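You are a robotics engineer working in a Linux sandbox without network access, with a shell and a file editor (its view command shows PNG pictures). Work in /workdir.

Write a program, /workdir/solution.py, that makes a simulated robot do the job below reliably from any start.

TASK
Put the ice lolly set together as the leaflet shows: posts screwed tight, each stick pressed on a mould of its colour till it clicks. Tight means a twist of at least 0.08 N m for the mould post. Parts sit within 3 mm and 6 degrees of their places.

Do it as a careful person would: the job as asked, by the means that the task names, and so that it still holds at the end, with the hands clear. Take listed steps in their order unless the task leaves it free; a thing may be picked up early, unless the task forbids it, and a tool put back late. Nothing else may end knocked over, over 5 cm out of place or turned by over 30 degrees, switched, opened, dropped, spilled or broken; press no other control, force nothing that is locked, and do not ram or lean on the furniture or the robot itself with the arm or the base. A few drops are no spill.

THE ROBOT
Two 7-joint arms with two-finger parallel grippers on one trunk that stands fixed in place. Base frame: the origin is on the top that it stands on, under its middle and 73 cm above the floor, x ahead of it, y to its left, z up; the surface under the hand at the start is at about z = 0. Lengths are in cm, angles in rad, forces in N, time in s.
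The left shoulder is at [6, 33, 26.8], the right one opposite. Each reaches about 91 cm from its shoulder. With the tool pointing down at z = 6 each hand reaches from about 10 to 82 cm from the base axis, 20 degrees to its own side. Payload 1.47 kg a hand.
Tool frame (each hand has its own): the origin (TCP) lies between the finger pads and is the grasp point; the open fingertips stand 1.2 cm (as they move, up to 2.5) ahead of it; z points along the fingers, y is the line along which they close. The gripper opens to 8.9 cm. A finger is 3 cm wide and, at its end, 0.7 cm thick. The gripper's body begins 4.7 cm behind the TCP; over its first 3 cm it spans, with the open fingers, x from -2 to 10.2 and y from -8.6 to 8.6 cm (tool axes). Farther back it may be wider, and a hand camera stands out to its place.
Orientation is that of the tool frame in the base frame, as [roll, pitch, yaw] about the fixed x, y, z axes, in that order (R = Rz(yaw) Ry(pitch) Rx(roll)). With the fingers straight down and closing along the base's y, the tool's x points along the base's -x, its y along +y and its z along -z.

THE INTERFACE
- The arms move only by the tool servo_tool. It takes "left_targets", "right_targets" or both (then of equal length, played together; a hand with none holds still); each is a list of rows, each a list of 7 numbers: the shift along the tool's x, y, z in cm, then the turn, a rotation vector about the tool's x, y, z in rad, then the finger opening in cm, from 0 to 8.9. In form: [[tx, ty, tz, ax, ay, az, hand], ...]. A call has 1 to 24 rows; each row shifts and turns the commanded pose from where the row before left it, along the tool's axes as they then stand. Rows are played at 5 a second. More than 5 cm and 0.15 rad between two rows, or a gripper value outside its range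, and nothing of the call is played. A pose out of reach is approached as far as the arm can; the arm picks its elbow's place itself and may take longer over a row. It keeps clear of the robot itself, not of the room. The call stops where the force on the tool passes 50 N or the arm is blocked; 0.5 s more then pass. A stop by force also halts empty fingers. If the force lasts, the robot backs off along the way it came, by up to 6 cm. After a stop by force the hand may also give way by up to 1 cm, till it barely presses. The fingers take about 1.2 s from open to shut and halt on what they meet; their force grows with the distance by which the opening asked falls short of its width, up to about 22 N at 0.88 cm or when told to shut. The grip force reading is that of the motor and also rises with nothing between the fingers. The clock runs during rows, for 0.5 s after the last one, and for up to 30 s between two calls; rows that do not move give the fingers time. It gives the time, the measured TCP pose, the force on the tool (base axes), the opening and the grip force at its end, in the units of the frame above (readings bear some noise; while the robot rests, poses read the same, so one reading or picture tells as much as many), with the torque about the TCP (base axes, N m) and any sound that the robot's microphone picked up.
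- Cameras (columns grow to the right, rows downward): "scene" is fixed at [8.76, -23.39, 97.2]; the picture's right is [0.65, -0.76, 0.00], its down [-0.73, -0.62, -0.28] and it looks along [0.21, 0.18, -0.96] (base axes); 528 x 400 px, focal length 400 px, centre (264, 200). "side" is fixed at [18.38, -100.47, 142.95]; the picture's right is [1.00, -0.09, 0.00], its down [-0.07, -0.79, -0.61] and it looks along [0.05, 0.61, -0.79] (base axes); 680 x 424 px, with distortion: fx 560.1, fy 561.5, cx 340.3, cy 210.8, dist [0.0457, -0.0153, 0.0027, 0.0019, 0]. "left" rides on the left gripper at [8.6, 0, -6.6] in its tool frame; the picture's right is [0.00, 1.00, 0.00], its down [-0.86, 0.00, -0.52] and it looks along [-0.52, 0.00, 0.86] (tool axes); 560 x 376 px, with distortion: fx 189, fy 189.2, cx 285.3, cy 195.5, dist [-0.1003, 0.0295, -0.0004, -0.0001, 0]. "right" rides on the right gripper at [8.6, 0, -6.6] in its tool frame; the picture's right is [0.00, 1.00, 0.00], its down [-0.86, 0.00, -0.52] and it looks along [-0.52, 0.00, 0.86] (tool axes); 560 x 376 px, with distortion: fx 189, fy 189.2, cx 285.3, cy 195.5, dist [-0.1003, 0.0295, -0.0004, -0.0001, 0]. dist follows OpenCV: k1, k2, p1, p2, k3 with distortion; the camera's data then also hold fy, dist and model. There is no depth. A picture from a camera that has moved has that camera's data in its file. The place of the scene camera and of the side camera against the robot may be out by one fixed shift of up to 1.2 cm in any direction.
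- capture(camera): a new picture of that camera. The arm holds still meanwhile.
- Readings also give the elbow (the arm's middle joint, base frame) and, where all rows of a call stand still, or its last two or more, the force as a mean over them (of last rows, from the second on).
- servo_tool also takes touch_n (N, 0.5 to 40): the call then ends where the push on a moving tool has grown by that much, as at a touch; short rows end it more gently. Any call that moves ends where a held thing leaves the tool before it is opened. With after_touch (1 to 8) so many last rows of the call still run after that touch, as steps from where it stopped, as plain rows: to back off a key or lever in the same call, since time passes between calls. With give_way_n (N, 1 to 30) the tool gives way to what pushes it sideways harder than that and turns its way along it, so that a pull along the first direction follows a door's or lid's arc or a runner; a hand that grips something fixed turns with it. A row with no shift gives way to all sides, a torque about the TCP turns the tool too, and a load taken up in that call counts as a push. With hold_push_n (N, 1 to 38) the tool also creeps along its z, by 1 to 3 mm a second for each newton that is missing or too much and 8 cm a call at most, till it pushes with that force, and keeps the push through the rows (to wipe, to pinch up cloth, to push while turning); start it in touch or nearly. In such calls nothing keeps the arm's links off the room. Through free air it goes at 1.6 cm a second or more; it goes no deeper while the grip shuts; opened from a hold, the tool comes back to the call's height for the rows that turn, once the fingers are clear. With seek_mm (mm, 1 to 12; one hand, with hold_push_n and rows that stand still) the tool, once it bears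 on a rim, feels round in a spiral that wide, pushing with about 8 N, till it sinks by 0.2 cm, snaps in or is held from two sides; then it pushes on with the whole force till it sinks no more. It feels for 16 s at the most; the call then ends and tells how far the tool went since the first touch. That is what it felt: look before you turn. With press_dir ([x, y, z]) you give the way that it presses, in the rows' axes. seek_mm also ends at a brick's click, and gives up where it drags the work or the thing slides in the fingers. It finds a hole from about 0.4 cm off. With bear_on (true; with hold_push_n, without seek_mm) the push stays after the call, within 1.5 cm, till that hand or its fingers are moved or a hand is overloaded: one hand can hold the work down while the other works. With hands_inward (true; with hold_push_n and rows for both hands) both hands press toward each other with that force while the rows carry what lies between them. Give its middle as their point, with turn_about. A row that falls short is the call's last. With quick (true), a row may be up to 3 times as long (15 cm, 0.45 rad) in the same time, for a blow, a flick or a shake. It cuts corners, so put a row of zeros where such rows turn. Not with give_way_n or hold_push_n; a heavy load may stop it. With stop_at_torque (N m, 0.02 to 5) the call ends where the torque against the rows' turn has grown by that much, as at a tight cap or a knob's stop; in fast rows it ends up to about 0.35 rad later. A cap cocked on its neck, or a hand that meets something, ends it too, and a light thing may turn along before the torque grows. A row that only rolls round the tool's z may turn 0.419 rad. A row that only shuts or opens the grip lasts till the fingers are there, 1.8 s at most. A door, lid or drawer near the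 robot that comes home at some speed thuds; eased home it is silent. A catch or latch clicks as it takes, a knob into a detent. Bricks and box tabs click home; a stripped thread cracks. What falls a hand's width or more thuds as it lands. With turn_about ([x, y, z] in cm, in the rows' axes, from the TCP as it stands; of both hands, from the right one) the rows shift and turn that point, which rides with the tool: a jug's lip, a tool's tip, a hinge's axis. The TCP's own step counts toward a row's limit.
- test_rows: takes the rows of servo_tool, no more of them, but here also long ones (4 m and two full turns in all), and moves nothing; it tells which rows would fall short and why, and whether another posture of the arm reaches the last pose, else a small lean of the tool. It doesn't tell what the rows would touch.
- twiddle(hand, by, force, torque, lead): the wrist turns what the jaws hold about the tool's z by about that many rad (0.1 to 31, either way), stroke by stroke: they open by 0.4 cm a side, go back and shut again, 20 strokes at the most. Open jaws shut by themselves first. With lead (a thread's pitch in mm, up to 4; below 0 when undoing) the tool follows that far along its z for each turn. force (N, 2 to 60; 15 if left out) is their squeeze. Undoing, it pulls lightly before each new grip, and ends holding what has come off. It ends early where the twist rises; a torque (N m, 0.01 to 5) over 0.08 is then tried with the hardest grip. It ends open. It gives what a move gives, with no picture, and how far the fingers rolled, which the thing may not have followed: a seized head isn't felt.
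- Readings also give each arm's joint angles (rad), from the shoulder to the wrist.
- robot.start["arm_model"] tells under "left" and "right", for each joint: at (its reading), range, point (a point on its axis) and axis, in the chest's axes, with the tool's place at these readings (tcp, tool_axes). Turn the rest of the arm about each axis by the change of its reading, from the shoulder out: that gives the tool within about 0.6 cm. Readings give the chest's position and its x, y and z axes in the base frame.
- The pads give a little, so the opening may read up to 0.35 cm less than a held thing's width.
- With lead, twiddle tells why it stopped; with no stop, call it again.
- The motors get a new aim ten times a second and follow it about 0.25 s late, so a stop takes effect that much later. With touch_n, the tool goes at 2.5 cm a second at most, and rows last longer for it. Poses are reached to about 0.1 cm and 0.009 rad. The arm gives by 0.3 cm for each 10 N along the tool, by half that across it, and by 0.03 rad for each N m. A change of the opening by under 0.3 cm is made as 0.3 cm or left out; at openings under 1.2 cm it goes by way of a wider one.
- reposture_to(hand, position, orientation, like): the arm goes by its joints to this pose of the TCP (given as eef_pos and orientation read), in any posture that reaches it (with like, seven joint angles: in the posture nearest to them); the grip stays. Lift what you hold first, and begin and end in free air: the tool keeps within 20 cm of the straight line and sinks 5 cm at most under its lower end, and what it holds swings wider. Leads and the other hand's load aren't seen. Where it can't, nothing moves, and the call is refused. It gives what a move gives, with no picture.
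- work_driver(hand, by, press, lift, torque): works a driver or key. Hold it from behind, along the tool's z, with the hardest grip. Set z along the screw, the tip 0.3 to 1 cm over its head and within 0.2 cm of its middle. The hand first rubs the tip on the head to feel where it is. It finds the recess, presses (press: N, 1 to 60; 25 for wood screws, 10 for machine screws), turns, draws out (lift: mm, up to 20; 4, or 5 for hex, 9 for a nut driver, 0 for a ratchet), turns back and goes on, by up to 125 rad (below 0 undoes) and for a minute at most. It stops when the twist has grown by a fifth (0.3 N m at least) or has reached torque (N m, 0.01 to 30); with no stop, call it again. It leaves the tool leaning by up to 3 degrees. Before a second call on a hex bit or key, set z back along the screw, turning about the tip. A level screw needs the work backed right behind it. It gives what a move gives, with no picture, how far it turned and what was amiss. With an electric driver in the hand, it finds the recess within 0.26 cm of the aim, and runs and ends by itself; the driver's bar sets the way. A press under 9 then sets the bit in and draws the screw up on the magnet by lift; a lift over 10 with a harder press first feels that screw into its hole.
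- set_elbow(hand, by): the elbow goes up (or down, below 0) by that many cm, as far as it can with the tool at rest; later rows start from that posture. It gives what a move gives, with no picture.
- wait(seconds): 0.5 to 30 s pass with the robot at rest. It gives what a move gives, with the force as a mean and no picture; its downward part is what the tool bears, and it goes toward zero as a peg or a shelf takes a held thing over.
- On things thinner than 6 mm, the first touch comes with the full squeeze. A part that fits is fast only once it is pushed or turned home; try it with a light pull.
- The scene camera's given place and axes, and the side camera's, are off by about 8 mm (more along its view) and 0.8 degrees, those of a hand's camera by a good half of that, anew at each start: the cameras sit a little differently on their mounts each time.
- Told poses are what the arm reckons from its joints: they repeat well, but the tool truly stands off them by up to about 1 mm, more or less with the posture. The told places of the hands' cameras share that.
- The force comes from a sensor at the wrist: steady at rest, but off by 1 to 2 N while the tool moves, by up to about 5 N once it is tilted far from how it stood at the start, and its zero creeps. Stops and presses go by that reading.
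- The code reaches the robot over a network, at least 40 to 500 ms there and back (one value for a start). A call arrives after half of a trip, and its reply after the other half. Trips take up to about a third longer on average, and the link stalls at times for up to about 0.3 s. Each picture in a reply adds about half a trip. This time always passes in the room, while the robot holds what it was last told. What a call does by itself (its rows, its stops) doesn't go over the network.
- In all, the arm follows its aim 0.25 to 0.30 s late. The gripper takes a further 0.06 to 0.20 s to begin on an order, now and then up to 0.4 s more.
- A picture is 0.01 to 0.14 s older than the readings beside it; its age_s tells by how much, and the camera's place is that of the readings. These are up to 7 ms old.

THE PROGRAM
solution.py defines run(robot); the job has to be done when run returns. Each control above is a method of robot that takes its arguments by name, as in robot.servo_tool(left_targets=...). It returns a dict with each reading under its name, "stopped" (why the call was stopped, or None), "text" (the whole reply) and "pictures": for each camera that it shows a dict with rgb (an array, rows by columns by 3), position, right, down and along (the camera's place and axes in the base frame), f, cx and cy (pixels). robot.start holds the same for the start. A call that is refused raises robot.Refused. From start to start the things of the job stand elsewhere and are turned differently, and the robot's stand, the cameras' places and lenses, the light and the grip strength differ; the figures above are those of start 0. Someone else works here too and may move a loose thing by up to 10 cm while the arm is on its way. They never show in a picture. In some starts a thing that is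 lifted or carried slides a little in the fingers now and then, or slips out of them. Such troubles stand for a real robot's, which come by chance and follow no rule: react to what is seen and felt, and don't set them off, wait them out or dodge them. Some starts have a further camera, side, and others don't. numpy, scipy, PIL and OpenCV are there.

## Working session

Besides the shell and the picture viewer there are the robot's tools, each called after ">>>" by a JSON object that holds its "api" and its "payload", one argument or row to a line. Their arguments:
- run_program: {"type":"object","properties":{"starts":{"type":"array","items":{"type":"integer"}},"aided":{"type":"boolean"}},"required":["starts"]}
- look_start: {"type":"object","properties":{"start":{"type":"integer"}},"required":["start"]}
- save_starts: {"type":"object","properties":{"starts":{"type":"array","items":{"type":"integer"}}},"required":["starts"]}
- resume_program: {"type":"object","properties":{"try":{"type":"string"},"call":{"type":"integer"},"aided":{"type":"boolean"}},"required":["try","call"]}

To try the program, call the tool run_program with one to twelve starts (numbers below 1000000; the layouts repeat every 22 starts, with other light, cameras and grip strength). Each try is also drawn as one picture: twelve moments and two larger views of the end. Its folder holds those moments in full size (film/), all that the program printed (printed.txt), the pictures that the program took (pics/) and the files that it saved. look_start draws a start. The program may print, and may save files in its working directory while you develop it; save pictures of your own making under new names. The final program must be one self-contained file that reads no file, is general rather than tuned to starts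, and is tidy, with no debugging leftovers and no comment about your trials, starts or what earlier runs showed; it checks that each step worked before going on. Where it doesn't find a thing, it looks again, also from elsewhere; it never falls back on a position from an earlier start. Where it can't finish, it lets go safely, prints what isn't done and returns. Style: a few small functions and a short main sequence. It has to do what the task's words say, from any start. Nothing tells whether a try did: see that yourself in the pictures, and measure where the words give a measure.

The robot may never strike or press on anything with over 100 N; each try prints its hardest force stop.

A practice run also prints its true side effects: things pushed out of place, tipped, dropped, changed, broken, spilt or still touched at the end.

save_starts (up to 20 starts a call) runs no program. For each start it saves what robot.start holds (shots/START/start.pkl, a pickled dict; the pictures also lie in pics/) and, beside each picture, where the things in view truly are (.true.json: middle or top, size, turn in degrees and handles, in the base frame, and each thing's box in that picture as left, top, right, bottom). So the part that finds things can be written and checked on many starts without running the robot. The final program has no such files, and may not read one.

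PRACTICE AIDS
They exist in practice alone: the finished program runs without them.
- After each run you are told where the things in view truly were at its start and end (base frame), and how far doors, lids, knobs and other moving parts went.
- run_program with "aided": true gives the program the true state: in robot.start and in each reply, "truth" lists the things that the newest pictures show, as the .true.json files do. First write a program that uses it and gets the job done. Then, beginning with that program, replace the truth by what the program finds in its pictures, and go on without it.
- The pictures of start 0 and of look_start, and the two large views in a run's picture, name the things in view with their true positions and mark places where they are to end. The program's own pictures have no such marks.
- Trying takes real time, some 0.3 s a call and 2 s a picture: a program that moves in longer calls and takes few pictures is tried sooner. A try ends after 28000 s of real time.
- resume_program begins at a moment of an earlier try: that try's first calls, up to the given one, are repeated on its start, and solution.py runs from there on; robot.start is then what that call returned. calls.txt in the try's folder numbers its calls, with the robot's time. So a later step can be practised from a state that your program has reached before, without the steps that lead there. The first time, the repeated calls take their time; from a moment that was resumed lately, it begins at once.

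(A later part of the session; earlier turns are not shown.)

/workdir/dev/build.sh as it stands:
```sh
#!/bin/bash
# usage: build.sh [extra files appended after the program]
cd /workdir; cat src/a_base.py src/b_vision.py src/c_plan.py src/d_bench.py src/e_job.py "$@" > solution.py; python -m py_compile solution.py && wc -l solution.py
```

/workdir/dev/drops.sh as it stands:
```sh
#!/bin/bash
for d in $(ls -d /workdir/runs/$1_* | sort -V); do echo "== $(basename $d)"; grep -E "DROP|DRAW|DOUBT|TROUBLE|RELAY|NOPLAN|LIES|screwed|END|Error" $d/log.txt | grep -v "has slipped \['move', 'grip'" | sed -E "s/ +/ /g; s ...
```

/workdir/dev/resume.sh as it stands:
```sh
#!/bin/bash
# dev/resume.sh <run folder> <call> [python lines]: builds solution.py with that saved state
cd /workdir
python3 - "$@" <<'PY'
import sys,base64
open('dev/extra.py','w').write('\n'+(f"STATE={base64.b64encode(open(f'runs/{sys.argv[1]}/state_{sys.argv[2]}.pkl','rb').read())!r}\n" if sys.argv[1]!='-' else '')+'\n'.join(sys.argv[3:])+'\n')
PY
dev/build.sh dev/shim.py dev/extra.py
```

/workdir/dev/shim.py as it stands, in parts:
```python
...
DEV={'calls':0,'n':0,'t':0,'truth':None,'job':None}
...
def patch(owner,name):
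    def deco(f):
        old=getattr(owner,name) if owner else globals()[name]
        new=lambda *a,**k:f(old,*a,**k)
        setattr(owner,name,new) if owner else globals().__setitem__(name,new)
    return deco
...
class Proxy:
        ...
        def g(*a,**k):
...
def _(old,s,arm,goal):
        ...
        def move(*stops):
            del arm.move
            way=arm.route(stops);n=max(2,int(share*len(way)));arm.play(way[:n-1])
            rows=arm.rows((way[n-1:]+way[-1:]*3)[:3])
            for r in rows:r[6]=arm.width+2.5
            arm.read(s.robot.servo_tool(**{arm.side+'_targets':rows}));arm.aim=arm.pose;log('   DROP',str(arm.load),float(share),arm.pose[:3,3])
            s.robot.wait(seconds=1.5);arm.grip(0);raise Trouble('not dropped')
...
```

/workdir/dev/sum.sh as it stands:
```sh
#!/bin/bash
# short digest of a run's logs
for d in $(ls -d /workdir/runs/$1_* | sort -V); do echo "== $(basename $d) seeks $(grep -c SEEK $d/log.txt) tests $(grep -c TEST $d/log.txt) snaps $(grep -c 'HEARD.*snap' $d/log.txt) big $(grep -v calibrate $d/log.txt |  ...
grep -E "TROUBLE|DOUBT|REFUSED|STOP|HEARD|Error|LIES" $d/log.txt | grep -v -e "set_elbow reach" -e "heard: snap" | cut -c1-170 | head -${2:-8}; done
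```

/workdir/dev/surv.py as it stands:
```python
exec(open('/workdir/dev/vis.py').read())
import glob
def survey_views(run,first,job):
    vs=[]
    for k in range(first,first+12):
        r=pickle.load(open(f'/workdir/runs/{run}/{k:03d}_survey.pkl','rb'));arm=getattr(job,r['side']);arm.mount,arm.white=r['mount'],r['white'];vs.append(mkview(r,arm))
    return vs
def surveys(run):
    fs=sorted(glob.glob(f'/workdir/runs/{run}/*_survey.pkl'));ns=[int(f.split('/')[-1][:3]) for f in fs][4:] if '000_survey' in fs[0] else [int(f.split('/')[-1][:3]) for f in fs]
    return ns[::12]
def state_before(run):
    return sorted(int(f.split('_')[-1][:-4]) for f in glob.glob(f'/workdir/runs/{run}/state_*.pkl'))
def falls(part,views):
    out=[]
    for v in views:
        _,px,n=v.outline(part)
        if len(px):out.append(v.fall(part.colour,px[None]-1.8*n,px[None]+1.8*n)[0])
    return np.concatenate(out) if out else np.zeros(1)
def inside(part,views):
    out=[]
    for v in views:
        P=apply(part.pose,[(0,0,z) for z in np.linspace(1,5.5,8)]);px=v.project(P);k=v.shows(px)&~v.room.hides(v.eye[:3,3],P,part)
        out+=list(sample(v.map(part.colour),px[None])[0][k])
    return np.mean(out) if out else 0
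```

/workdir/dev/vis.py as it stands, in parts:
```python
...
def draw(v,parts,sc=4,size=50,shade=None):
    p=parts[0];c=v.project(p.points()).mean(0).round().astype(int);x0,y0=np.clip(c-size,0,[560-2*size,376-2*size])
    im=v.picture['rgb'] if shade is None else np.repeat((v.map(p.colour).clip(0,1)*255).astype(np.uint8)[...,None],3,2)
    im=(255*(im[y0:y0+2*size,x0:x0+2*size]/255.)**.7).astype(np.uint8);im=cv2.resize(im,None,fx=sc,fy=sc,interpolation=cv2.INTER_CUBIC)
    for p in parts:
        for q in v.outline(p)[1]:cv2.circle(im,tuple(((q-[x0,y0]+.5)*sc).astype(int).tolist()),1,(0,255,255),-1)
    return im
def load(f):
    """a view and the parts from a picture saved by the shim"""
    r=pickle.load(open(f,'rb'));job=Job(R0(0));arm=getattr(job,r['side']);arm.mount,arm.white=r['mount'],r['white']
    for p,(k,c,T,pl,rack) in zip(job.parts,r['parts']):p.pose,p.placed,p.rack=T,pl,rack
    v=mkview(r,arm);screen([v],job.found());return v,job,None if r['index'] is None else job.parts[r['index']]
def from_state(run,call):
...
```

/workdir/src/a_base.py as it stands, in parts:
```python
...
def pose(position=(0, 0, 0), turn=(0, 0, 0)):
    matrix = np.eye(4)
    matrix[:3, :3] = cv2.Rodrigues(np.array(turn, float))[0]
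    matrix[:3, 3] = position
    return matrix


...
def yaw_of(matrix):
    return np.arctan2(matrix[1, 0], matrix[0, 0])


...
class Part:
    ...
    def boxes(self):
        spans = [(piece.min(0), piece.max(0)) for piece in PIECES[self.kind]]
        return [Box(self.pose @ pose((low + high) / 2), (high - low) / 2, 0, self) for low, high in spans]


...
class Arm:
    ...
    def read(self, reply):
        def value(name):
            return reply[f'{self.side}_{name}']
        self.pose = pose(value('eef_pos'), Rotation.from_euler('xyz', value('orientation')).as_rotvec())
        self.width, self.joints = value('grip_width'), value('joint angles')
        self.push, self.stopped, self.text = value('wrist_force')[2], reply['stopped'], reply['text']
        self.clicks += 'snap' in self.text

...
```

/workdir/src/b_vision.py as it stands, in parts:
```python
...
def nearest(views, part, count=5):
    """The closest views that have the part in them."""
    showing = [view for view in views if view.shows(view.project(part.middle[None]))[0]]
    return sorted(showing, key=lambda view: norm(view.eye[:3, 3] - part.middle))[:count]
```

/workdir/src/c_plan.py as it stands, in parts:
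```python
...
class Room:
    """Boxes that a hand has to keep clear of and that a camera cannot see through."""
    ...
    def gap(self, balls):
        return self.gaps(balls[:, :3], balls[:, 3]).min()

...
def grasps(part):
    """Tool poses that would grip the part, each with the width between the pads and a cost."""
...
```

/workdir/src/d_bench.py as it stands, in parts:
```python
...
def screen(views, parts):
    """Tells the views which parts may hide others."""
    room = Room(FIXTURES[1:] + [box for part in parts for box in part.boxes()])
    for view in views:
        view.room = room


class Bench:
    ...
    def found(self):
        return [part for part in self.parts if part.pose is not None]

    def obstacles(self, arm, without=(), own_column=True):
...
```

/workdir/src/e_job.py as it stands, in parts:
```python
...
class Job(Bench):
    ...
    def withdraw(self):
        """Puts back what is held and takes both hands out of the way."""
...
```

```bash
cd /workdir; dev/sum.sh 057 8
```

```text
== 057_start100 seeks 6 tests 0 snaps 6 big 1 screwed 18.77,18.93 END 795.1 cpu 15.14 []
   DOUBT 21 e [0.12, 0.05, 0.01, -0.19, 0.0]
== 057_start101 seeks 1 tests 0 snaps 6 big 1 screwed 18.88,18.89 END 688.2 cpu 14.82 []
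== 057_start102 seeks 0 tests 0 snaps 6 big 4 screwed 18.91,18.84 END 606.7 cpu 14.06 []
== 057_start103 seeks 0 tests 0 snaps 6 big 5 screwed 18.9,18.85 END 757.5 cpu 15.97 []
   DOUBT 18 e [0.17, -0.1, 0.02, -0.14, 0.0]
   DOUBT 22 e [-0.06, -0.08, 0.06, 0.25, 0.0]
   DOUBT 60 e [0.06, -0.05, 0.06, -0.28, 0.0]
   DOUBT 62 e [0.08, -0.05, 0.05, -0.22, 0.0]
== 057_start104 seeks 0 tests 0 snaps 6 big 6 screwed 18.86,18.9 END 612.9 cpu 13.96 []
== 057_start105 seeks 1 tests 0 snaps 6 big 5 screwed 18.85,18.91 END 634.7 cpu 16.52 []
   DOUBT 15 e [0.03, -0.1, -0.02, 0.23, 0.0]
   DOUBT 27 e [0.17, -0.13, -0.04, -0.79, 0.0]
   DOUBT 51 e [0.15, -0.06, -0.06, 0.61, 0.0]
   DOUBT 53 e [0.11, -0.07, -0.05, 0.09, 0.0]
   DOUBT 62 e [0.04, 0.01, -0.05, 0.33, 0.0]
   DOUBT 64 e [0.1, 0.04, -0.06, -1.04, 0.0]
```

```bash
cd /workdir; cat > dev/basepath.py <<'EOF'
import sys,glob,pickle,numpy as np
for d in sorted(glob.glob(f'/workdir/runs/{sys.argv[1]}_*')):
    last=None;out=[];first=None
    for f in sorted(glob.glob(d+'/[0-9]*.pkl')):
        r=pickle.load(open(f,'rb'));b=[t for t in r['truth'] or [] if t['name']=='mould base']
        if not b:continue
        p=np.array([*b[0]['centre'][:2],b[0]['yaw']]);first=p if first is None else first
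        if last is None or np.hypot(*(p-last)[:2])>.25 or abs(p[2]-last[2])>1.5:out.append(f"{f.split('/')[-1][1:-4]} {p[0]},{p[1]},{p[2]:.0f}");last=p
    print(d[-12:],'moved %.1f turned %.0f'%(np.hypot(*(p-first)[:2]),p[2]-first[2]),' | '.join(out) if len(sys.argv)>2 else '')
EOF
python dev/basepath.py 057 v; grep SLIDE runs/057_*/log.txt | cut -c10-; python dev/basepath.py 030; python dev/basepath.py 046
```

```text
057_start100 moved 4.6 turned -6 00_survey 23.2,-33.7,-60 | 12_slide_base 24.7,-33.1,-68 | 13_slide_base 25.4,-32.6,-71 | 14_slide_base 26.3,-32.6,-74 | 17_finish 27.0,-31.6,-70 | 21_finish 27.1,-32.0,-67 | 40_finish 27.4,-31.9,-66
057_start101 moved 4.4 turned 18 00_survey 22.7,-23.2,-100 | 12_slide_base 25.3,-23.1,-87 | 15_finish 26.3,-22.8,-83 | 18_finish 26.8,-22.7,-82 | 49_finish 27.1,-22.8,-82
057_start102 moved 0.9 turned 8 00_survey 29.4,0.5,-92 | 14_finish 30.2,0.2,-88 | 17_finish 29.9,0.3,-84 | 40_approach 30.2,0.2,-84
057_start103 moved 0.9 turned 6 00_survey 27.5,-11.6,-83 | 14_finish 28.3,-11.6,-79 | 18_finish 28.3,-11.4,-77 | 50_finish 28.5,-11.6,-77
057_start104 moved 0.6 turned 7 00_survey 21.8,-10.2,-82 | 14_finish 22.7,-10.3,-78 | 17_finish 22.2,-10.2,-75
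057_start105 moved 0.2 turned 3 00_survey 24.6,2.4,-124 | 15_finish 24.6,1.9,-124 | 18_finish 24.3,2.5,-121
start100/log.txt:  SLIDE [23.14, -33.73, 0.01] 119.63 -> [26.14, -32.73] 102.44
start100/log.txt:  SLIDE [24.71, -33.04, 0.03] 112.14 -> [25.71, -32.04] 100.68
start100/log.txt:  SLIDE [25.47, -32.62, 0.04] 109.04 -> [26.47, -32.62] 103.31
start101/log.txt:  SLIDE [22.59, -23.27, 0.0] 80.31 -> [25.59, -23.27] 97.49
start101/log.txt:  SLIDE [25.33, -23.19, 0.01] 93.03 -> [25.83, -23.19] 95.9
start102/log.txt:  SLIDE [29.4, 0.46, 0.01] 87.84 -> [29.4, 0.46] 87.84
start103/log.txt:  SLIDE [27.53, -11.74, 0.01] 97.26 -> [27.53, -11.74] 97.26
start104/log.txt:  SLIDE [21.86, -10.25, 0.0] 97.86 -> [21.86, -10.25] 97.86
start105/log.txt:  SLIDE [24.64, 2.42, 0.02] 56.16 -> [24.64, 2.42] 56.16
/030_start44 moved 1.4 turned 7 
/030_start47 moved 1.0 turned 2 
/030_start48 moved 1.4 turned 4 
/030_start49 moved 2.1 turned 6 
/030_start50 moved 1.5 turned 7 
/030_start53 moved 1.3 turned 7 
/030_start58 moved 1.4 turned 8 
/030_start59 moved 1.0 turned 7 
/030_start62 moved 0.7 turned 5 
/030_start63 moved 0.5 turned 11 
/030_start65 moved 1.3 turned 6 
/046_start46 moved 1.0 turned 4 
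/046_start51 moved 1.9 turned 11 
/046_start54 moved 2.7 turned 4 
/046_start57 moved 3.3 turned 20 
```

```bash
cd /workdir; cat > v/x.py <<'EOF'
@patch(Job,'clear_of_shoulder')
def _(old,s,arm):
    DEV.setdefault('goal',pose((-8,0,0))@s.base.pose);return DEV['goal']
@patch(Job,'mount')
def _(old,s,kind):
    s.withdraw();raise Done
EOF
dev/resume.sh - - "$(cat v/x.py)"
```

```text
1386 solution.py
```

>>> {"api": "run_program", "payload": {
  "starts": [102],
  "aided": true
}}

```text
start 102: the program ran to its end; ended at 113 s after 61 calls; force stops 0; side effects: none; picture: runs/058_start102/film.png
truly, at the start (base frame, cm): mould base middle [29.4, 0.5, 1.0], turned -92.0 degrees; mould deck middle [43.0, -1.0, 2.2], turned -90.0 degrees; lolly mould middle [19.1, 20.5, 4.8], turned -100.0 degrees; lolly mould middle [26.6, 28.3, 4.8], turned -100.0 degrees; lolly mould middle [20.7, 29.4, 4.8], turned -100.0 degrees; lolly mould middle [30.9, 18.4, 4.8], turned -100.0 degrees; lolly mould middle [32.5, 27.2, 4.8], turned -100.0 degrees; lolly mould middle [25.0, 19.5, 4.8], turned -100.0 degrees; mould post middle [47.1, 16.9, 3.7], turned 62.0 degrees; mould post middle [35.5, -15.6, 3.7], turned 101.0 degrees; lolly stick middle [33.1, -22.2, 5.9], turned -80.0 degrees; lolly stick middle [28.8, -32.1, 5.9], turned -80.0 degrees; lolly stick middle [34.7, -31.1, 5.9], turned -80.0 degrees; lolly stick middle [21.3, -24.3, 5.9], turned -80.0 degrees; lolly stick middle [22.9, -33.2, 5.9], turned -80.0 degrees; lolly stick middle [27.2, -23.3, 5.9], turned -80.0 degrees
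truly, at the end (base frame, cm): mould base middle [21.8, 0.4, 1.0], turned -92.0 degrees; mould deck middle [43.0, -1.0, 2.2], turned -90.0 degrees; lolly mould middle [19.1, 20.5, 4.8], turned -100.0 degrees; lolly mould middle [26.6, 28.3, 4.8], turned -100.0 degrees; lolly mould middle [20.7, 29.4, 4.8], turned -100.0 degrees; lolly mould middle [30.9, 18.4, 4.8], turned -100.0 degrees; lolly mould middle [32.5, 27.2, 4.8], turned -100.0 degrees; lolly mould middle [25.0, 19.5, 4.8], turned -100.0 degrees; mould post middle [47.1, 16.9, 3.7], turned 62.0 degrees; mould post middle [35.5, -15.6, 3.7], turned 101.0 degrees; lolly stick middle [33.1, -22.2, 5.9], turned -80.0 degrees; lolly stick middle [28.8, -32.1, 5.9], turned -80.0 degrees; lolly stick middle [34.7, -31.1, 5.9], turned -80.0 degrees; lolly stick middle [21.3, -24.3, 5.9], turned -80.0 degrees; lolly stick middle [22.9, -33.2, 5.9], turned -80.0 degrees; lolly stick middle [27.2, -23.3, 5.9], turned -80.0 degrees
```

```bash
cd /workdir; for f in runs/0[2-5]*/log.txt; do grep -H -B3 -A6 "has slipped" $f | grep -v -e "'move', 'grip'" | awk -v f=$f '/has slipped/{print}' | sed -E "s/runs.//; s/.log.txt//; s/ +/ /g" | cut -c1-120; done | sort -u | head -40; echo; for d in runs/0[2-5]*; do [ -f $d/log.txt ] && echo "${d#*start} $(grep -c gripped $d/log.txt)"; done | sort -k1,1n -k2,2nr | awk '!s[$1]++{n++; if($2>=15)f++; printf "%s:%s ",$1,$2} END{print "\n"n,f}'
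```

```text
042_start56: TROUBLE 485.8 the white deck has slipped ['travel', 'move', 'play', 'servo']
044_start56: TROUBLE 117.2 the grey post has slipped ['travel', 'move', 'play', 'servo']
046_start51: TROUBLE 104.4 the grey post has slipped ['travel', 'move', 'play', 'servo']
049_start78: TROUBLE 219.3 the grey post has slipped ['travel', 'move', 'play', 'servo']
049_start78: TROUBLE 304.6 the grey post has slipped ['travel', 'move', 'play', 'servo']

0:15 2:9 3:15 4:15 5:15 7:6 8:15 10:7 13:13 14:4 17:4 20:4 23:15 24:15 29:17 30:15 32:15 33:15 34:17 35:15 38:15 39:15 42:15 44:13 45:9 46:15 47:15 48:15 49:15 50:15 51:18 52:15 53:15 54:15 55:9 56:18 57:16 58:15 59:15 62:17 63:15 65:15 66:3 67:4 68:4 69:7 70:3 71:3 72:4 74:3 75:3 76:3 77:3 78:8 80:5 82:5 100:15 101:15 102:15 103:15 104:15 105:15 
62 38
```

```bash
cd /workdir; sed -i "s/for r in rows:r\[6\]=arm.width+2.5/for r in rows:r[6]=arm.width+(1.1 if arm.load.kind=='deck' else 2.5)/" dev/shim.py; dev/resume.sh - - "DROPS={'deck':1,'mould':1}" "ONLY=5"
```

```text
1382 solution.py
```

>>> {"api": "run_program", "payload": {
  "starts": [106,107,108,109,110,111],
  "aided": true
}}

```text
start 106: the program ran to its end; ended at 646 s after 299 calls; force stops 0; side effects: none; picture: runs/059_start106/film.png
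truly, at the start (base frame, cm): mould base middle [24.5, -12.7, 1.0], turned -85.0 degrees; mould deck middle [41.0, -12.7, 2.2], turned -88.0 degrees; lolly mould middle [13.2, 6.2, 4.8], turned -88.0 degrees; lolly mould middle [19.0, 15.4, 4.8], turned -88.0 degrees; lolly mould middle [13.0, 15.2, 4.8], turned -88.0 degrees; lolly mould middle [25.2, 6.6, 4.8], turned -88.0 degrees; lolly mould middle [25.0, 15.6, 4.8], turned -88.0 degrees; lolly mould middle [19.2, 6.4, 4.8], turned -88.0 degrees; mould post middle [41.5, 2.7, 3.7], turned 72.0 degrees; mould post middle [47.4, -27.9, 3.7], turned 113.0 degrees; lolly stick middle [33.1, -33.9, 5.9], turned -99.0 degrees; lolly stick middle [25.7, -41.8, 5.9], turned -99.0 degrees; lolly stick middle [31.6, -42.8, 5.9], turned -99.0 degrees; lolly stick middle [21.2, -31.9, 5.9], turned -99.0 degrees; lolly stick middle [19.8, -40.8, 5.9], turned -99.0 degrees; lolly stick middle [27.2, -32.9, 5.9], turned -99.0 degrees
truly, at the end (base frame, cm): mould base middle [26.5, -12.9, 1.0], turned -84.0 degrees; mould deck middle [26.5, -12.9, 7.2], turned -84.0 degrees; lolly mould middle [13.2, 6.2, 4.8], turned -88.0 degrees; lolly mould middle [28.5, -7.0, 5.6], turned -84.0 degrees; lolly mould middle [14.5, 11.4, 7.2], turned -87.0 degrees; lolly mould middle [25.2, 6.6, 4.8], turned -88.0 degrees; lolly mould middle [29.6, -18.2, 5.6], turned -83.0 degrees; lolly mould middle [19.2, 6.4, 4.8], turned -88.0 degrees; mould post middle [25.5, -3.0, 4.5], turned 78.0 degrees; mould post middle [27.6, -22.7, 4.5], turned 129.0 degrees; lolly stick middle [33.1, -33.9, 5.9], turned -99.0 degrees; lolly stick middle [25.7, -41.8, 5.9], turned -99.0 degrees; lolly stick middle [31.6, -42.8, 5.9], turned -99.0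 degrees; lolly stick middle [21.2, -31.9, 5.9], turned -99.0 degrees; lolly stick middle [19.8, -40.8, 5.9], turned -99.0 degrees; lolly stick middle [27.2, -32.9, 5.9], turned -99.0 degrees

start 107: the program ran to its end; ended at 556 s after 287 calls; force stops 0; side effects: none; picture: runs/059_start107/film.png
truly, at the start (base frame, cm): mould base middle [24.3, -0.8, 1.0], turned -90.0 degrees; mould deck middle [40.7, -1.0, 2.2], turned -81.0 degrees; lolly mould middle [21.2, 19.9, 4.8], turned -102.0 degrees; lolly mould middle [29.0, 27.4, 4.8], turned -102.0 degrees; lolly mould middle [23.1, 28.6, 4.8], turned -102.0 degrees; lolly mould middle [32.9, 17.3, 4.8], turned -102.0 degrees; lolly mould middle [34.9, 26.1, 4.8], turned -102.0 degrees; lolly mould middle [27.1, 18.6, 4.8], turned -102.0 degrees; mould post middle [44.7, 21.1, 3.7], turned 108.0 degrees; mould post middle [38.3, -16.4, 3.7], turned 84.0 degrees; lolly stick middle [30.9, -23.3, 5.9], turned -66.0 degrees; lolly stick middle [29.0, -33.9, 5.9], turned -66.0 degrees; lolly stick middle [34.5, -31.5, 5.9], turned -66.0 degrees; lolly stick middle [19.9, -28.1, 5.9], turned -66.0 degrees; lolly stick middle [23.5, -36.3, 5.9], turned -66.0 degrees; lolly stick middle [25.4, -25.7, 5.9], turned -66.0 degrees
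truly, at the end (base frame, cm): mould base middle [24.8, -0.7, 1.0], turned -84.0 degrees; mould deck middle [32.7, 0.0, 1.9], turned -80.0 degrees; lolly mould middle [21.2, 19.9, 4.8], turned -102.0 degrees; lolly mould middle [29.0, 27.4, 4.8], turned -102.0 degrees; lolly mould middle [23.1, 28.6, 4.8], turned -102.0 degrees; lolly mould middle [32.9, 17.3, 4.8], turned -102.0 degrees; lolly mould middle [34.9, 26.1, 4.8], turned -102.0 degrees; lolly mould middle [27.1, 18.6, 4.8], turned -102.0 degrees; mould post middle [23.9, 9.2, 4.5], turned 86.0 degrees; mould post middle [25.8, -10.5, 4.5], turned 99.0 degrees; lolly stick middle [30.9, -23.3, 5.9], turned -66.0 degrees; lolly stick middle [29.0, -33.9, 5.9], turned -66.0 degrees; lolly stick middle [34.5, -31.5, 5.9], turned -66.0 degrees; lolly stick middle [19.9, -28.1, 5.9], turned -66.0 degrees; lolly stick middle [23.5, -36.3, 5.9], turned -66.0 degrees; lolly stick middle [25.4, -25.7, 5.9], turned -66.0 degrees
Stopped, as no hand can take the white deck to its place. Not in place: white deck, orange mould, orange mould, yellow mould, yellow mould, purple mould, purple mould, orange stick, orange stick, yellow stick, yellow stick, purple stick, purple stick

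start 108: the program ran to its end; ended at 512 s after 287 calls; force stops 0; side effects: none; picture: runs/059_start108/film.png
truly, at the start (base frame, cm): mould base middle [23.9, 2.8, 1.0], turned -120.0 degrees; mould deck middle [43.4, -1.5, 2.2], turned -94.0 degrees; lolly mould middle [16.4, 23.5, 4.8], turned -92.0 degrees; lolly mould middle [22.7, 32.3, 4.8], turned -92.0 degrees; lolly mould middle [16.7, 32.5, 4.8], turned -92.0 degrees; lolly mould middle [28.4, 23.1, 4.8], turned -92.0 degrees; lolly mould middle [28.7, 32.1, 4.8], turned -92.0 degrees; lolly mould middle [22.4, 23.3, 4.8], turned -92.0 degrees; mould post middle [40.8, 13.8, 3.7], turned 53.0 degrees; mould post middle [48.3, -18.6, 3.7], turned 76.0 degrees; lolly stick middle [29.3, -23.3, 5.9], turned -58.0 degrees; lolly stick middle [29.0, -34.1, 5.9], turned -58.0 degrees; lolly stick middle [34.1, -31.0, 5.9], turned -58.0 degrees; lolly stick middle [19.1, -29.7, 5.9], turned -58.0 degrees; lolly stick middle [23.9, -37.3, 5.9], turned -58.0 degrees; lolly stick middle [24.2, -26.5, 5.9], turned -58.0 degrees
truly, at the end (base frame, cm): mould base middle [23.9, 3.3, 1.0], turned -111.0 degrees; mould deck middle [31.4, 2.0, 1.1], turned -111.0 degrees; lolly mould middle [16.4, 23.5, 4.8], turned -92.0 degrees; lolly mould middle [22.7, 32.3, 4.8], turned -92.0 degrees; lolly mould middle [16.7, 32.5, 4.8], turned -92.0 degrees; lolly mould middle [28.4, 23.1, 4.8], turned -92.0 degrees; lolly mould middle [28.7, 32.1, 4.8], turned -92.0 degrees; lolly mould middle [22.4, 23.3, 4.8], turned -92.0 degrees; mould post middle [27.4, 12.5, 4.5], turned 61.0 degrees; mould post middle [20.4, -6.0, 4.5], turned 143.0 degrees; lolly stick middle [29.3, -23.3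, 5.9], turned -58.0 degrees; lolly stick middle [29.0, -34.1, 5.9], turned -58.0 degrees; lolly stick middle [34.1, -31.0, 5.9], turned -58.0 degrees; lolly stick middle [19.1, -29.7, 5.9], turned -58.0 degrees; lolly stick middle [23.9, -37.3, 5.9], turned -58.0 degrees; lolly stick middle [24.2, -26.5, 5.9], turned -58.0 degrees
Stopped, as no hand can take the white deck to its place. Not in place: white deck, orange mould, orange mould, yellow mould, yellow mould, purple mould, purple mould, orange stick, orange stick, yellow stick, yellow stick, purple stick, purple stick

start 109: the program ran to its end; ended at 524 s after 288 calls; force stops 0; side effects: none; picture: runs/059_start109/film.png
truly, at the start (base frame, cm): mould base middle [24.6, -11.4, 1.0], turned -99.0 degrees; mould deck middle [42.4, -9.9, 2.2], turned -93.0 degrees; lolly mould middle [15.4, 15.0, 4.8], turned -127.0 degrees; lolly mould middle [25.6, 18.6, 4.8], turned -127.0 degrees; lolly mould middle [20.8, 22.2, 4.8], turned -127.0 degrees; lolly mould middle [24.9, 7.8, 4.8], turned -127.0 degrees; lolly mould middle [30.4, 15.0, 4.8], turned -127.0 degrees; lolly mould middle [20.2, 11.4, 4.8], turned -127.0 degrees; mould post middle [43.3, 10.7, 3.7], turned 117.0 degrees; mould post middle [47.5, -29.0, 3.7], turned 120.0 degrees; lolly stick middle [33.9, -30.8, 5.9], turned -76.0 degrees; lolly stick middle [30.3, -40.9, 5.9], turned -76.0 degrees; lolly stick middle [36.1, -39.5, 5.9], turned -76.0 degrees; lolly stick middle [22.3, -33.7, 5.9], turned -76.0 degrees; lolly stick middle [24.5, -42.4, 5.9], turned -76.0 degrees; lolly stick middle [28.1, -32.2, 5.9], turned -76.0 degrees
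truly, at the end (base frame, cm): mould base middle [25.4, -11.4, 1.0], turned -94.0 degrees; mould deck middle [32.0, -9.9, 1.3], turned -94.0 degrees; lolly mould middle [15.4, 15.0, 4.8], turned -127.0 degrees; lolly mould middle [25.6, 18.6, 4.8], turned -127.0 degrees; lolly mould middle [20.8, 22.2, 4.8], turned -127.0 degrees; lolly mould middle [24.9, 7.8, 4.8], turned -127.0 degrees; lolly mould middle [30.4, 15.0, 4.8], turned -127.0 degrees; lolly mould middle [20.2, 11.4, 4.8], turned -127.0 degrees; mould post middle [26.1, -1.5, 4.5], turned 101.0 degrees; mould post middle [24.8, -21.3, 4.5], turned 148.0 degrees; lolly stick middle [33.9, -30.8, 5.9], turned -76.0 degrees; lolly stick middle [30.3, -40.9, 5.9], turned -76.0 degrees; lolly stick middle [36.1, -39.5, 5.9], turned -76.0 degrees; lolly stick middle [22.3, -33.7, 5.9], turned -76.0 degrees; lolly stick middle [24.5, -42.4, 5.9], turned -76.0 degrees; lolly stick middle [28.1, -32.2, 5.9], turned -76.0 degrees
Stopped, as no hand can take the white deck to its place. Not in place: white deck, orange mould, orange mould, yellow mould, yellow mould, purple mould, purple mould, orange stick, orange stick, yellow stick, yellow stick, purple stick, purple stick

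start 110: the program ran to its end; ended at 483 s after 296 calls; force stops 0; side effects: none; picture: runs/059_start110/film.png
truly, at the start (base frame, cm): mould base middle [27.8, -0.9, 1.0], turned -95.0 degrees; mould deck middle [42.8, -1.6, 2.2], turned -88.0 degrees; lolly mould middle [23.6, 18.7, 4.8], turned -85.0 degrees; lolly mould middle [28.8, 28.2, 4.8], turned -85.0 degrees; lolly mould middle [22.8, 27.7, 4.8], turned -85.0 degrees; lolly mould middle [35.5, 19.7, 4.8], turned -85.0 degrees; lolly mould middle [34.8, 28.7, 4.8], turned -85.0 degrees; lolly mould middle [29.6, 19.2, 4.8], turned -85.0 degrees; mould post middle [41.3, 19.7, 3.7], turned 81.0 degrees; mould post middle [36.2, -17.5, 3.7], turned 120.0 degrees; lolly stick middle [30.3, -24.1, 5.9], turned -86.0 degrees; lolly stick middle [25.0, -33.6, 5.9], turned -86.0 degrees; lolly stick middle [31.0, -33.1, 5.9], turned -86.0 degrees; lolly stick middle [18.4, -25.0, 5.9], turned -86.0 degrees; lolly stick middle [19.1, -34.0, 5.9], turned -86.0 degrees; lolly stick middle [24.4, -24.6, 5.9], turned -86.0 degrees
truly, at the end (base frame, cm): mould base middle [26.0, -1.1, 1.0], turned -87.0 degrees; mould deck middle [32.7, -0.3, 1.2], turned -87.0 degrees; lolly mould middle [23.6, 18.7, 4.8], turned -85.0 degrees; lolly mould middle [28.8, 28.2, 4.8], turned -85.0 degrees; lolly mould middle [22.8, 27.7, 4.8], turned -85.0 degrees; lolly mould middle [35.5, 19.7, 4.8], turned -85.0 degrees; lolly mould middle [34.8, 28.7, 4.8], turned -85.0 degrees; lolly mould middle [29.6, 19.2, 4.8], turned -85.0 degrees; mould post middle [25.5, 8.8, 4.5], turned 75.0 degrees; mould post middle [26.5, -11.0, 4.5], turned 129.0 degrees; lolly stick middle [30.3, -24.1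, 5.9], turned -86.0 degrees; lolly stick middle [25.0, -33.6, 5.9], turned -86.0 degrees; lolly stick middle [31.0, -33.1, 5.9], turned -86.0 degrees; lolly stick middle [18.4, -25.0, 5.9], turned -86.0 degrees; lolly stick middle [19.1, -34.0, 5.9], turned -86.0 degrees; lolly stick middle [24.4, -24.6, 5.9], turned -86.0 degrees
Stopped, as no hand can take the white deck to its place. Not in place: white deck, orange mould, orange mould, yellow mould, yellow mould, purple mould, purple mould, orange stick, orange stick, yellow stick, yellow stick, purple stick, purple stick

start 111: the program ran to its end; ended at 652 s after 349 calls; force stops 0; side effects: none; picture: runs/059_start111/film.png
truly, at the start (base frame, cm): mould base middle [29.6, -0.7, 1.0], turned -88.0 degrees; mould deck middle [43.0, -1.0, 2.2], turned -90.0 degrees; lolly mould middle [15.8, 18.5, 4.8], turned -93.0 degrees; lolly mould middle [22.3, 27.2, 4.8], turned -93.0 degrees; lolly mould middle [16.3, 27.5, 4.8], turned -93.0 degrees; lolly mould middle [27.8, 17.8, 4.8], turned -93.0 degrees; lolly mould middle [28.3, 26.8, 4.8], turned -93.0 degrees; lolly mould middle [21.8, 18.2, 4.8], turned -93.0 degrees; mould post middle [34.7, 25.7, 3.7], turned 90.0 degrees; mould post middle [43.7, -19.3, 3.7], turned 122.0 degrees; lolly stick middle [30.3, -18.5, 5.9], turned -71.0 degrees; lolly stick middle [27.6, -29.0, 5.9], turned -71.0 degrees; lolly stick middle [33.2, -27.0, 5.9], turned -71.0 degrees; lolly stick middle [18.9, -22.5, 5.9], turned -71.0 degrees; lolly stick middle [21.9, -31.0, 5.9], turned -71.0 degrees; lolly stick middle [24.6, -20.5, 5.9], turned -71.0 degrees
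truly, at the end (base frame, cm): mould base middle [26.3, -1.1, 1.0], turned -79.0 degrees; mould deck middle [32.9, -0.7, 1.3], turned -79.0 degrees; lolly mould middle [15.8, 18.5, 4.8], turned -93.0 degrees; lolly mould middle [22.3, 27.2, 4.8], turned -93.0 degrees; lolly mould middle [16.3, 27.5, 4.8], turned -93.0 degrees; lolly mould middle [27.8, 17.8, 4.8], turned -93.0 degrees; lolly mould middle [28.3, 26.8, 4.8], turned -93.0 degrees; lolly mould middle [21.8, 18.2, 4.8], turned -93.0 degrees; mould post middle [24.4, 8.6, 4.5], turned 70.0 degrees; mould post middle [28.1, -10.8, 4.5], turned 174.0 degrees; lolly stick middle [30.3, -18.5, 5.9], turned -71.0 degrees; lolly stick middle [27.6, -29.0, 5.9], turned -71.0 degrees; lolly stick middle [33.2, -27.0, 5.9], turned -71.0 degrees; lolly stick middle [18.9, -22.5, 5.9], turned -71.0 degrees; lolly stick middle [21.9, -31.0, 5.9], turned -71.0 degrees; lolly stick middle [24.6, -20.5, 5.9], turned -71.0 degrees
Stopped, as no hand can take the white deck to its place. Not in place: white deck, orange mould, orange mould, yellow mould, yellow mould, purple mould, purple mould, orange stick, orange stick, yellow stick, yellow stick, purple stick, purple stick
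```

```bash
cd /workdir; dev/drops.sh 059 1100
```

```text
== 059_start106
 screwed 18.73| screwed 18.91| DROP white deck 0.15 [26.62, -12.78, 11.59]| DROP yellow mould 0.42 [19.4, 2.63, 20.12]|END 644.8 cpu 28.43
== 059_start107
 screwed 18.87| screwed 18.86| DROP white deck 0.56 [24.84, -0.53, 11.63]| NOPLAN2| RELAY| TROUBLE 361.8 no hand can take the white deck to its place ['attempt', 'mount', 'next_part', 'relay']| NOPLAN2| RELAY| TROUBLE 420.1 no hand can take the white deck to its place ['attempt', 'mount', 'next_part', 'relay']| NOPLAN2| RELAY| TROUBLE 479.7 no hand can take the white deck to its place ['attempt', 'mount', 'next_part', 'relay']| NOPLAN2| RELAY| TROUBLE 537.6 no hand can take the white deck to its place ['attempt', 'mount', 'next_part', 'relay']| TROUBLE 537.6 no hand can take the white deck to its place ['_run_code', '<module>', 'run', 'attempt']|END 555.8 cpu 50.54
== 059_start108
 screwed 18.77| screwed 18.82| DROP white deck 0.98 [24.7, 3.16, 11.64]| NOPLAN2| RELAY| TROUBLE 336.7 no hand can take the white deck to its place ['attempt', 'mount', 'next_part', 'relay']| NOPLAN2| RELAY| TROUBLE 388.3 no hand can take the white deck to its place ['attempt', 'mount', 'next_part', 'relay']| NOPLAN2| RELAY| TROUBLE 441.9 no hand can take the white deck to its place ['attempt', 'mount', 'next_part', 'relay']| NOPLAN2| RELAY| TROUBLE 494.9 no hand can take the white deck to its place ['attempt', 'mount', 'next_part', 'relay']| TROUBLE 494.9 no hand can take the white deck to its place ['_run_code', '<module>', 'run', 'attempt']|END 512.4 cpu 50.43
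== 059_start109
 screwed 18.85| screwed 19.0| DROP white deck 0.63 [25.31, -11.39, 11.75]| NOPLAN2| RELAY| TROUBLE 338.5 no hand can take the white deck to its place ['attempt', 'mount', 'next_part', 'relay']| NOPLAN2| RELAY| TROUBLE 393.3 no hand can take the white deck to its place ['attempt', 'mount', 'next_part', 'relay']| NOPLAN2| RELAY| TROUBLE 451.9 no hand can take the white deck to its place ['attempt', 'mount', 'next_part', 'relay']| NOPLAN2| RELAY| TROUBLE 506.0 no hand can take the white deck to its place ['attempt', 'mount', 'next_part', 'relay']| TROUBLE 506.0 no hand can take the white deck to its place ['_run_code', '<module>', 'run', 'attempt']|END 523.6 cpu 49.12
== 059_start110
 screwed 18.83| screwed 18.81| DROP white deck 0.88 [29.03, -0.97, 11.61]| NOPLAN2| RELAY| TROUBLE 316.8 no hand can take the white deck to its place ['attempt', 'mount', 'next_part', 'relay']| NOPLAN2| RELAY| TROUBLE 366.0 no hand can take the white deck to its place ['attempt', 'mount', 'next_part', 'relay']| NOPLAN2| RELAY| TROUBLE 416.4 no hand can take the white deck to its place ['attempt', 'mount', 'next_part', 'relay']| NOPLAN2| RELAY| TROUBLE 465.3 no hand can take the white deck to its place ['attempt', 'mount', 'next_part', 'relay']| TROUBLE 465.3 no hand can take the white deck to its place ['_run_code', '<module>', 'run', 'attempt']|END 483.0 cpu 50.79
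== 059_start111
 TROUBLE 104.5 the cannot be taken where it was ['attempt', 'mount', 'take', 'approach']| screwed 18.89| DOUBT 34 e [0.08, -0.04, 0.0, -0.01, 0.0]| screwed 18.97| DROP white deck 0.95 [30.36, -0.39, 11.68]| NOPLAN2| RELAY| TROUBLE 458.5 no hand can take the white deck to its place ['attempt', 'mount', 'next_part', 'relay']| NOPLAN2| RELAY| TROUBLE 515.6 no hand can take the white deck to its place ['attempt', 'mount', 'next_part', 'relay']| NOPLAN2| RELAY| TROUBLE 573.0 no hand can take the white deck to its place ['attempt', 'mount', 'next_part', 'relay']| NOPLAN2| RELAY| TROUBLE 632.2 no hand can take the white deck to its place ['attempt', 'mount', 'next_part', 'relay']| TROUBLE 632.2 no hand can take the white deck to its place ['_run_code', '<module>', 'run', 'attempt']|END 651.9 cpu 52.49
```

```bash
cd /workdir; sed -n '/^t .* post/,/screwed/p' runs/059_start111/log.txt | head -16 | cut -c1-150; cat > dev/s12.py <<'EOF'
exec(open('/workdir/dev/surv.py').read())
ims=[]
for n in (107,108,109,110,111):
    run=f'059_start{n}';job=from_state(run,state_before(run)[-1]);views=survey_views(run,surveys(run)[-1],job);p=job.deck;screen(views,job.found())
    t=[t for v in views for t in v.r['truth'] if t['name']=='mould deck'][0]
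    print(n,'true',t['centre'],t['yaw'],t['tilt'],'est',p.middle,np.degrees(yaw_of(p.pose)).round(),np.degrees(np.arccos(p.pose[2,2])).round(1),p.pose[:3,2])
    ims.append(draw(nearest(views,p)[0],[p],2,80))
    arm=job.right;boxes=job.obstacles(arm,(p,))
    for pick,width,cost in grasps(p):
        balls=arm.balls(pick,width+1.4);g=[Room([b]).gap(balls) for b in boxes]
        print('    ',[(round(g[k],2),str(boxes[k].owner) if boxes[k].owner else tuple(boxes[k].pose[:3,3].round().tolist())) for k in np.argsort(g)[:3]])
cv2.imwrite('/workdir/v/a.png',np.hstack(ims)[...,::-1])
EOF
python dev/s12.py | sed 's/np.float64//g'
```

```text
t 87.9 post call 36
  plan grey post left 1.9 [29.57, -0.25, 6.5, 1.32, -0.0, 0.0] [33.21, -0.8, 7.32, 1.37, 0.0, -0.0]
   fit approach 12 q 0.71 d 1.07 e [-0.03, 0.03, -0.0, 0.0, 0.0]
  plan grey post left 1.9 [29.57, -0.25, 6.5, 1.47, -0.0, -0.0] [33.21, -0.8, 7.32, 1.37, 0.0, -0.0]
   fit approach 13 q 0.74 d 1.16 e [-0.05, 0.02, -0.0, 0.0, 0.0]
  plan grey post left 1.9 [29.56, -0.25, 6.5, 1.64, -0.0, -0.0] [33.21, -0.8, 7.32, 1.37, 0.0, -0.0]
   fit approach 14 q 0.78 d 1.11 e [-0.03, 0.03, -0.0, 0.0, 0.0]
  plan grey post left 1.9 [29.58, -0.25, 6.5, 1.8, -0.0, -0.0] [33.21, -0.8, 7.32, 1.37, 0.0, -0.0]
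   fit approach 15 q 0.82 d 1.03 e [-0.03, 0.02, -0.0, 0.0, 0.0]
   TROUBLE 104.5 the grey post cannot be taken where it was ['attempt', 'mount', 'take', 'approach']
survey 156.0 cpu 3.41 pic 28
      blue base [29.7, -0.65, 0.51] 93 
      white deck [43.0, -0.99, 2.19] 90 
      orange mould [22.27, 27.15, 4.8] 87 
      orange mould [15.94, 18.59, 4.8] 87 
      yellow mould [16.38, 27.53, 4.8] 87 
107 true [32.7, 0.0, 1.9] -80.0 7 est [32.62  0.01  2.19] 100.0 0.0 [-0.  0.  1.]
     [((-0.0), 'blue base'), ((1.1), (0.0, 0.0, -50.0)), ((3.19), (40.0, 7.0, 1.0))]
     [((-0.0), 'blue base'), ((1.1), (0.0, 0.0, -50.0)), ((3.19), (40.0, 7.0, 1.0))]
108 true [31.4, 2.0, 1.1] -111.0 10 est [31.27  2.12  0.22] 69.0 0.0 [ 0. -0.  1.]
     [((-0.35), 'blue base'), ((0.27), (0.0, 0.0, -50.0)), ((4.37), 'grey post')]
     [((-0.35), 'blue base'), ((0.27), (0.0, 0.0, -50.0)), ((4.18), 'grey post')]
109 true [32.0, -9.9, 1.3] -94.0 11 est [31.87 -9.9   0.24] 86.0 0.0 [-0. -0.  1.]
     [((-0.35), 'blue base'), ((0.27), (0.0, 0.0, -50.0)), ((3.15), 'grey post')]
     [((-0.35), 'blue base'), ((0.27), (0.0, 0.0, -50.0)), ((3.6), 'grey post')]
110 true [32.7, -0.3, 1.2] -87.0 11 est [32.76 -0.24  0.23] 93.0 0.0 [-0.  0.  1.]
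     [((-0.35), 'blue base'), ((0.27), (0.0, 0.0, -50.0)), ((3.58), 'grey post')]
     [((-0.35), 'blue base'), ((0.27), (0.0, 0.0, -50.0)), ((3.73), 'grey post')]
111 true [32.9, -0.7, 1.3] -79.0 11 est [32.78 -0.69  0.21] 101.0 0.0 [0. 0. 1.]
     [((-0.35), 'blue base'), ((0.27), (0.0, 0.0, -50.0)), ((3.3), 'grey post')]
     [((-0.35), 'blue base'), ((0.27), (0.0, 0.0, -50.0)), ((3.62), 'grey post')]
```

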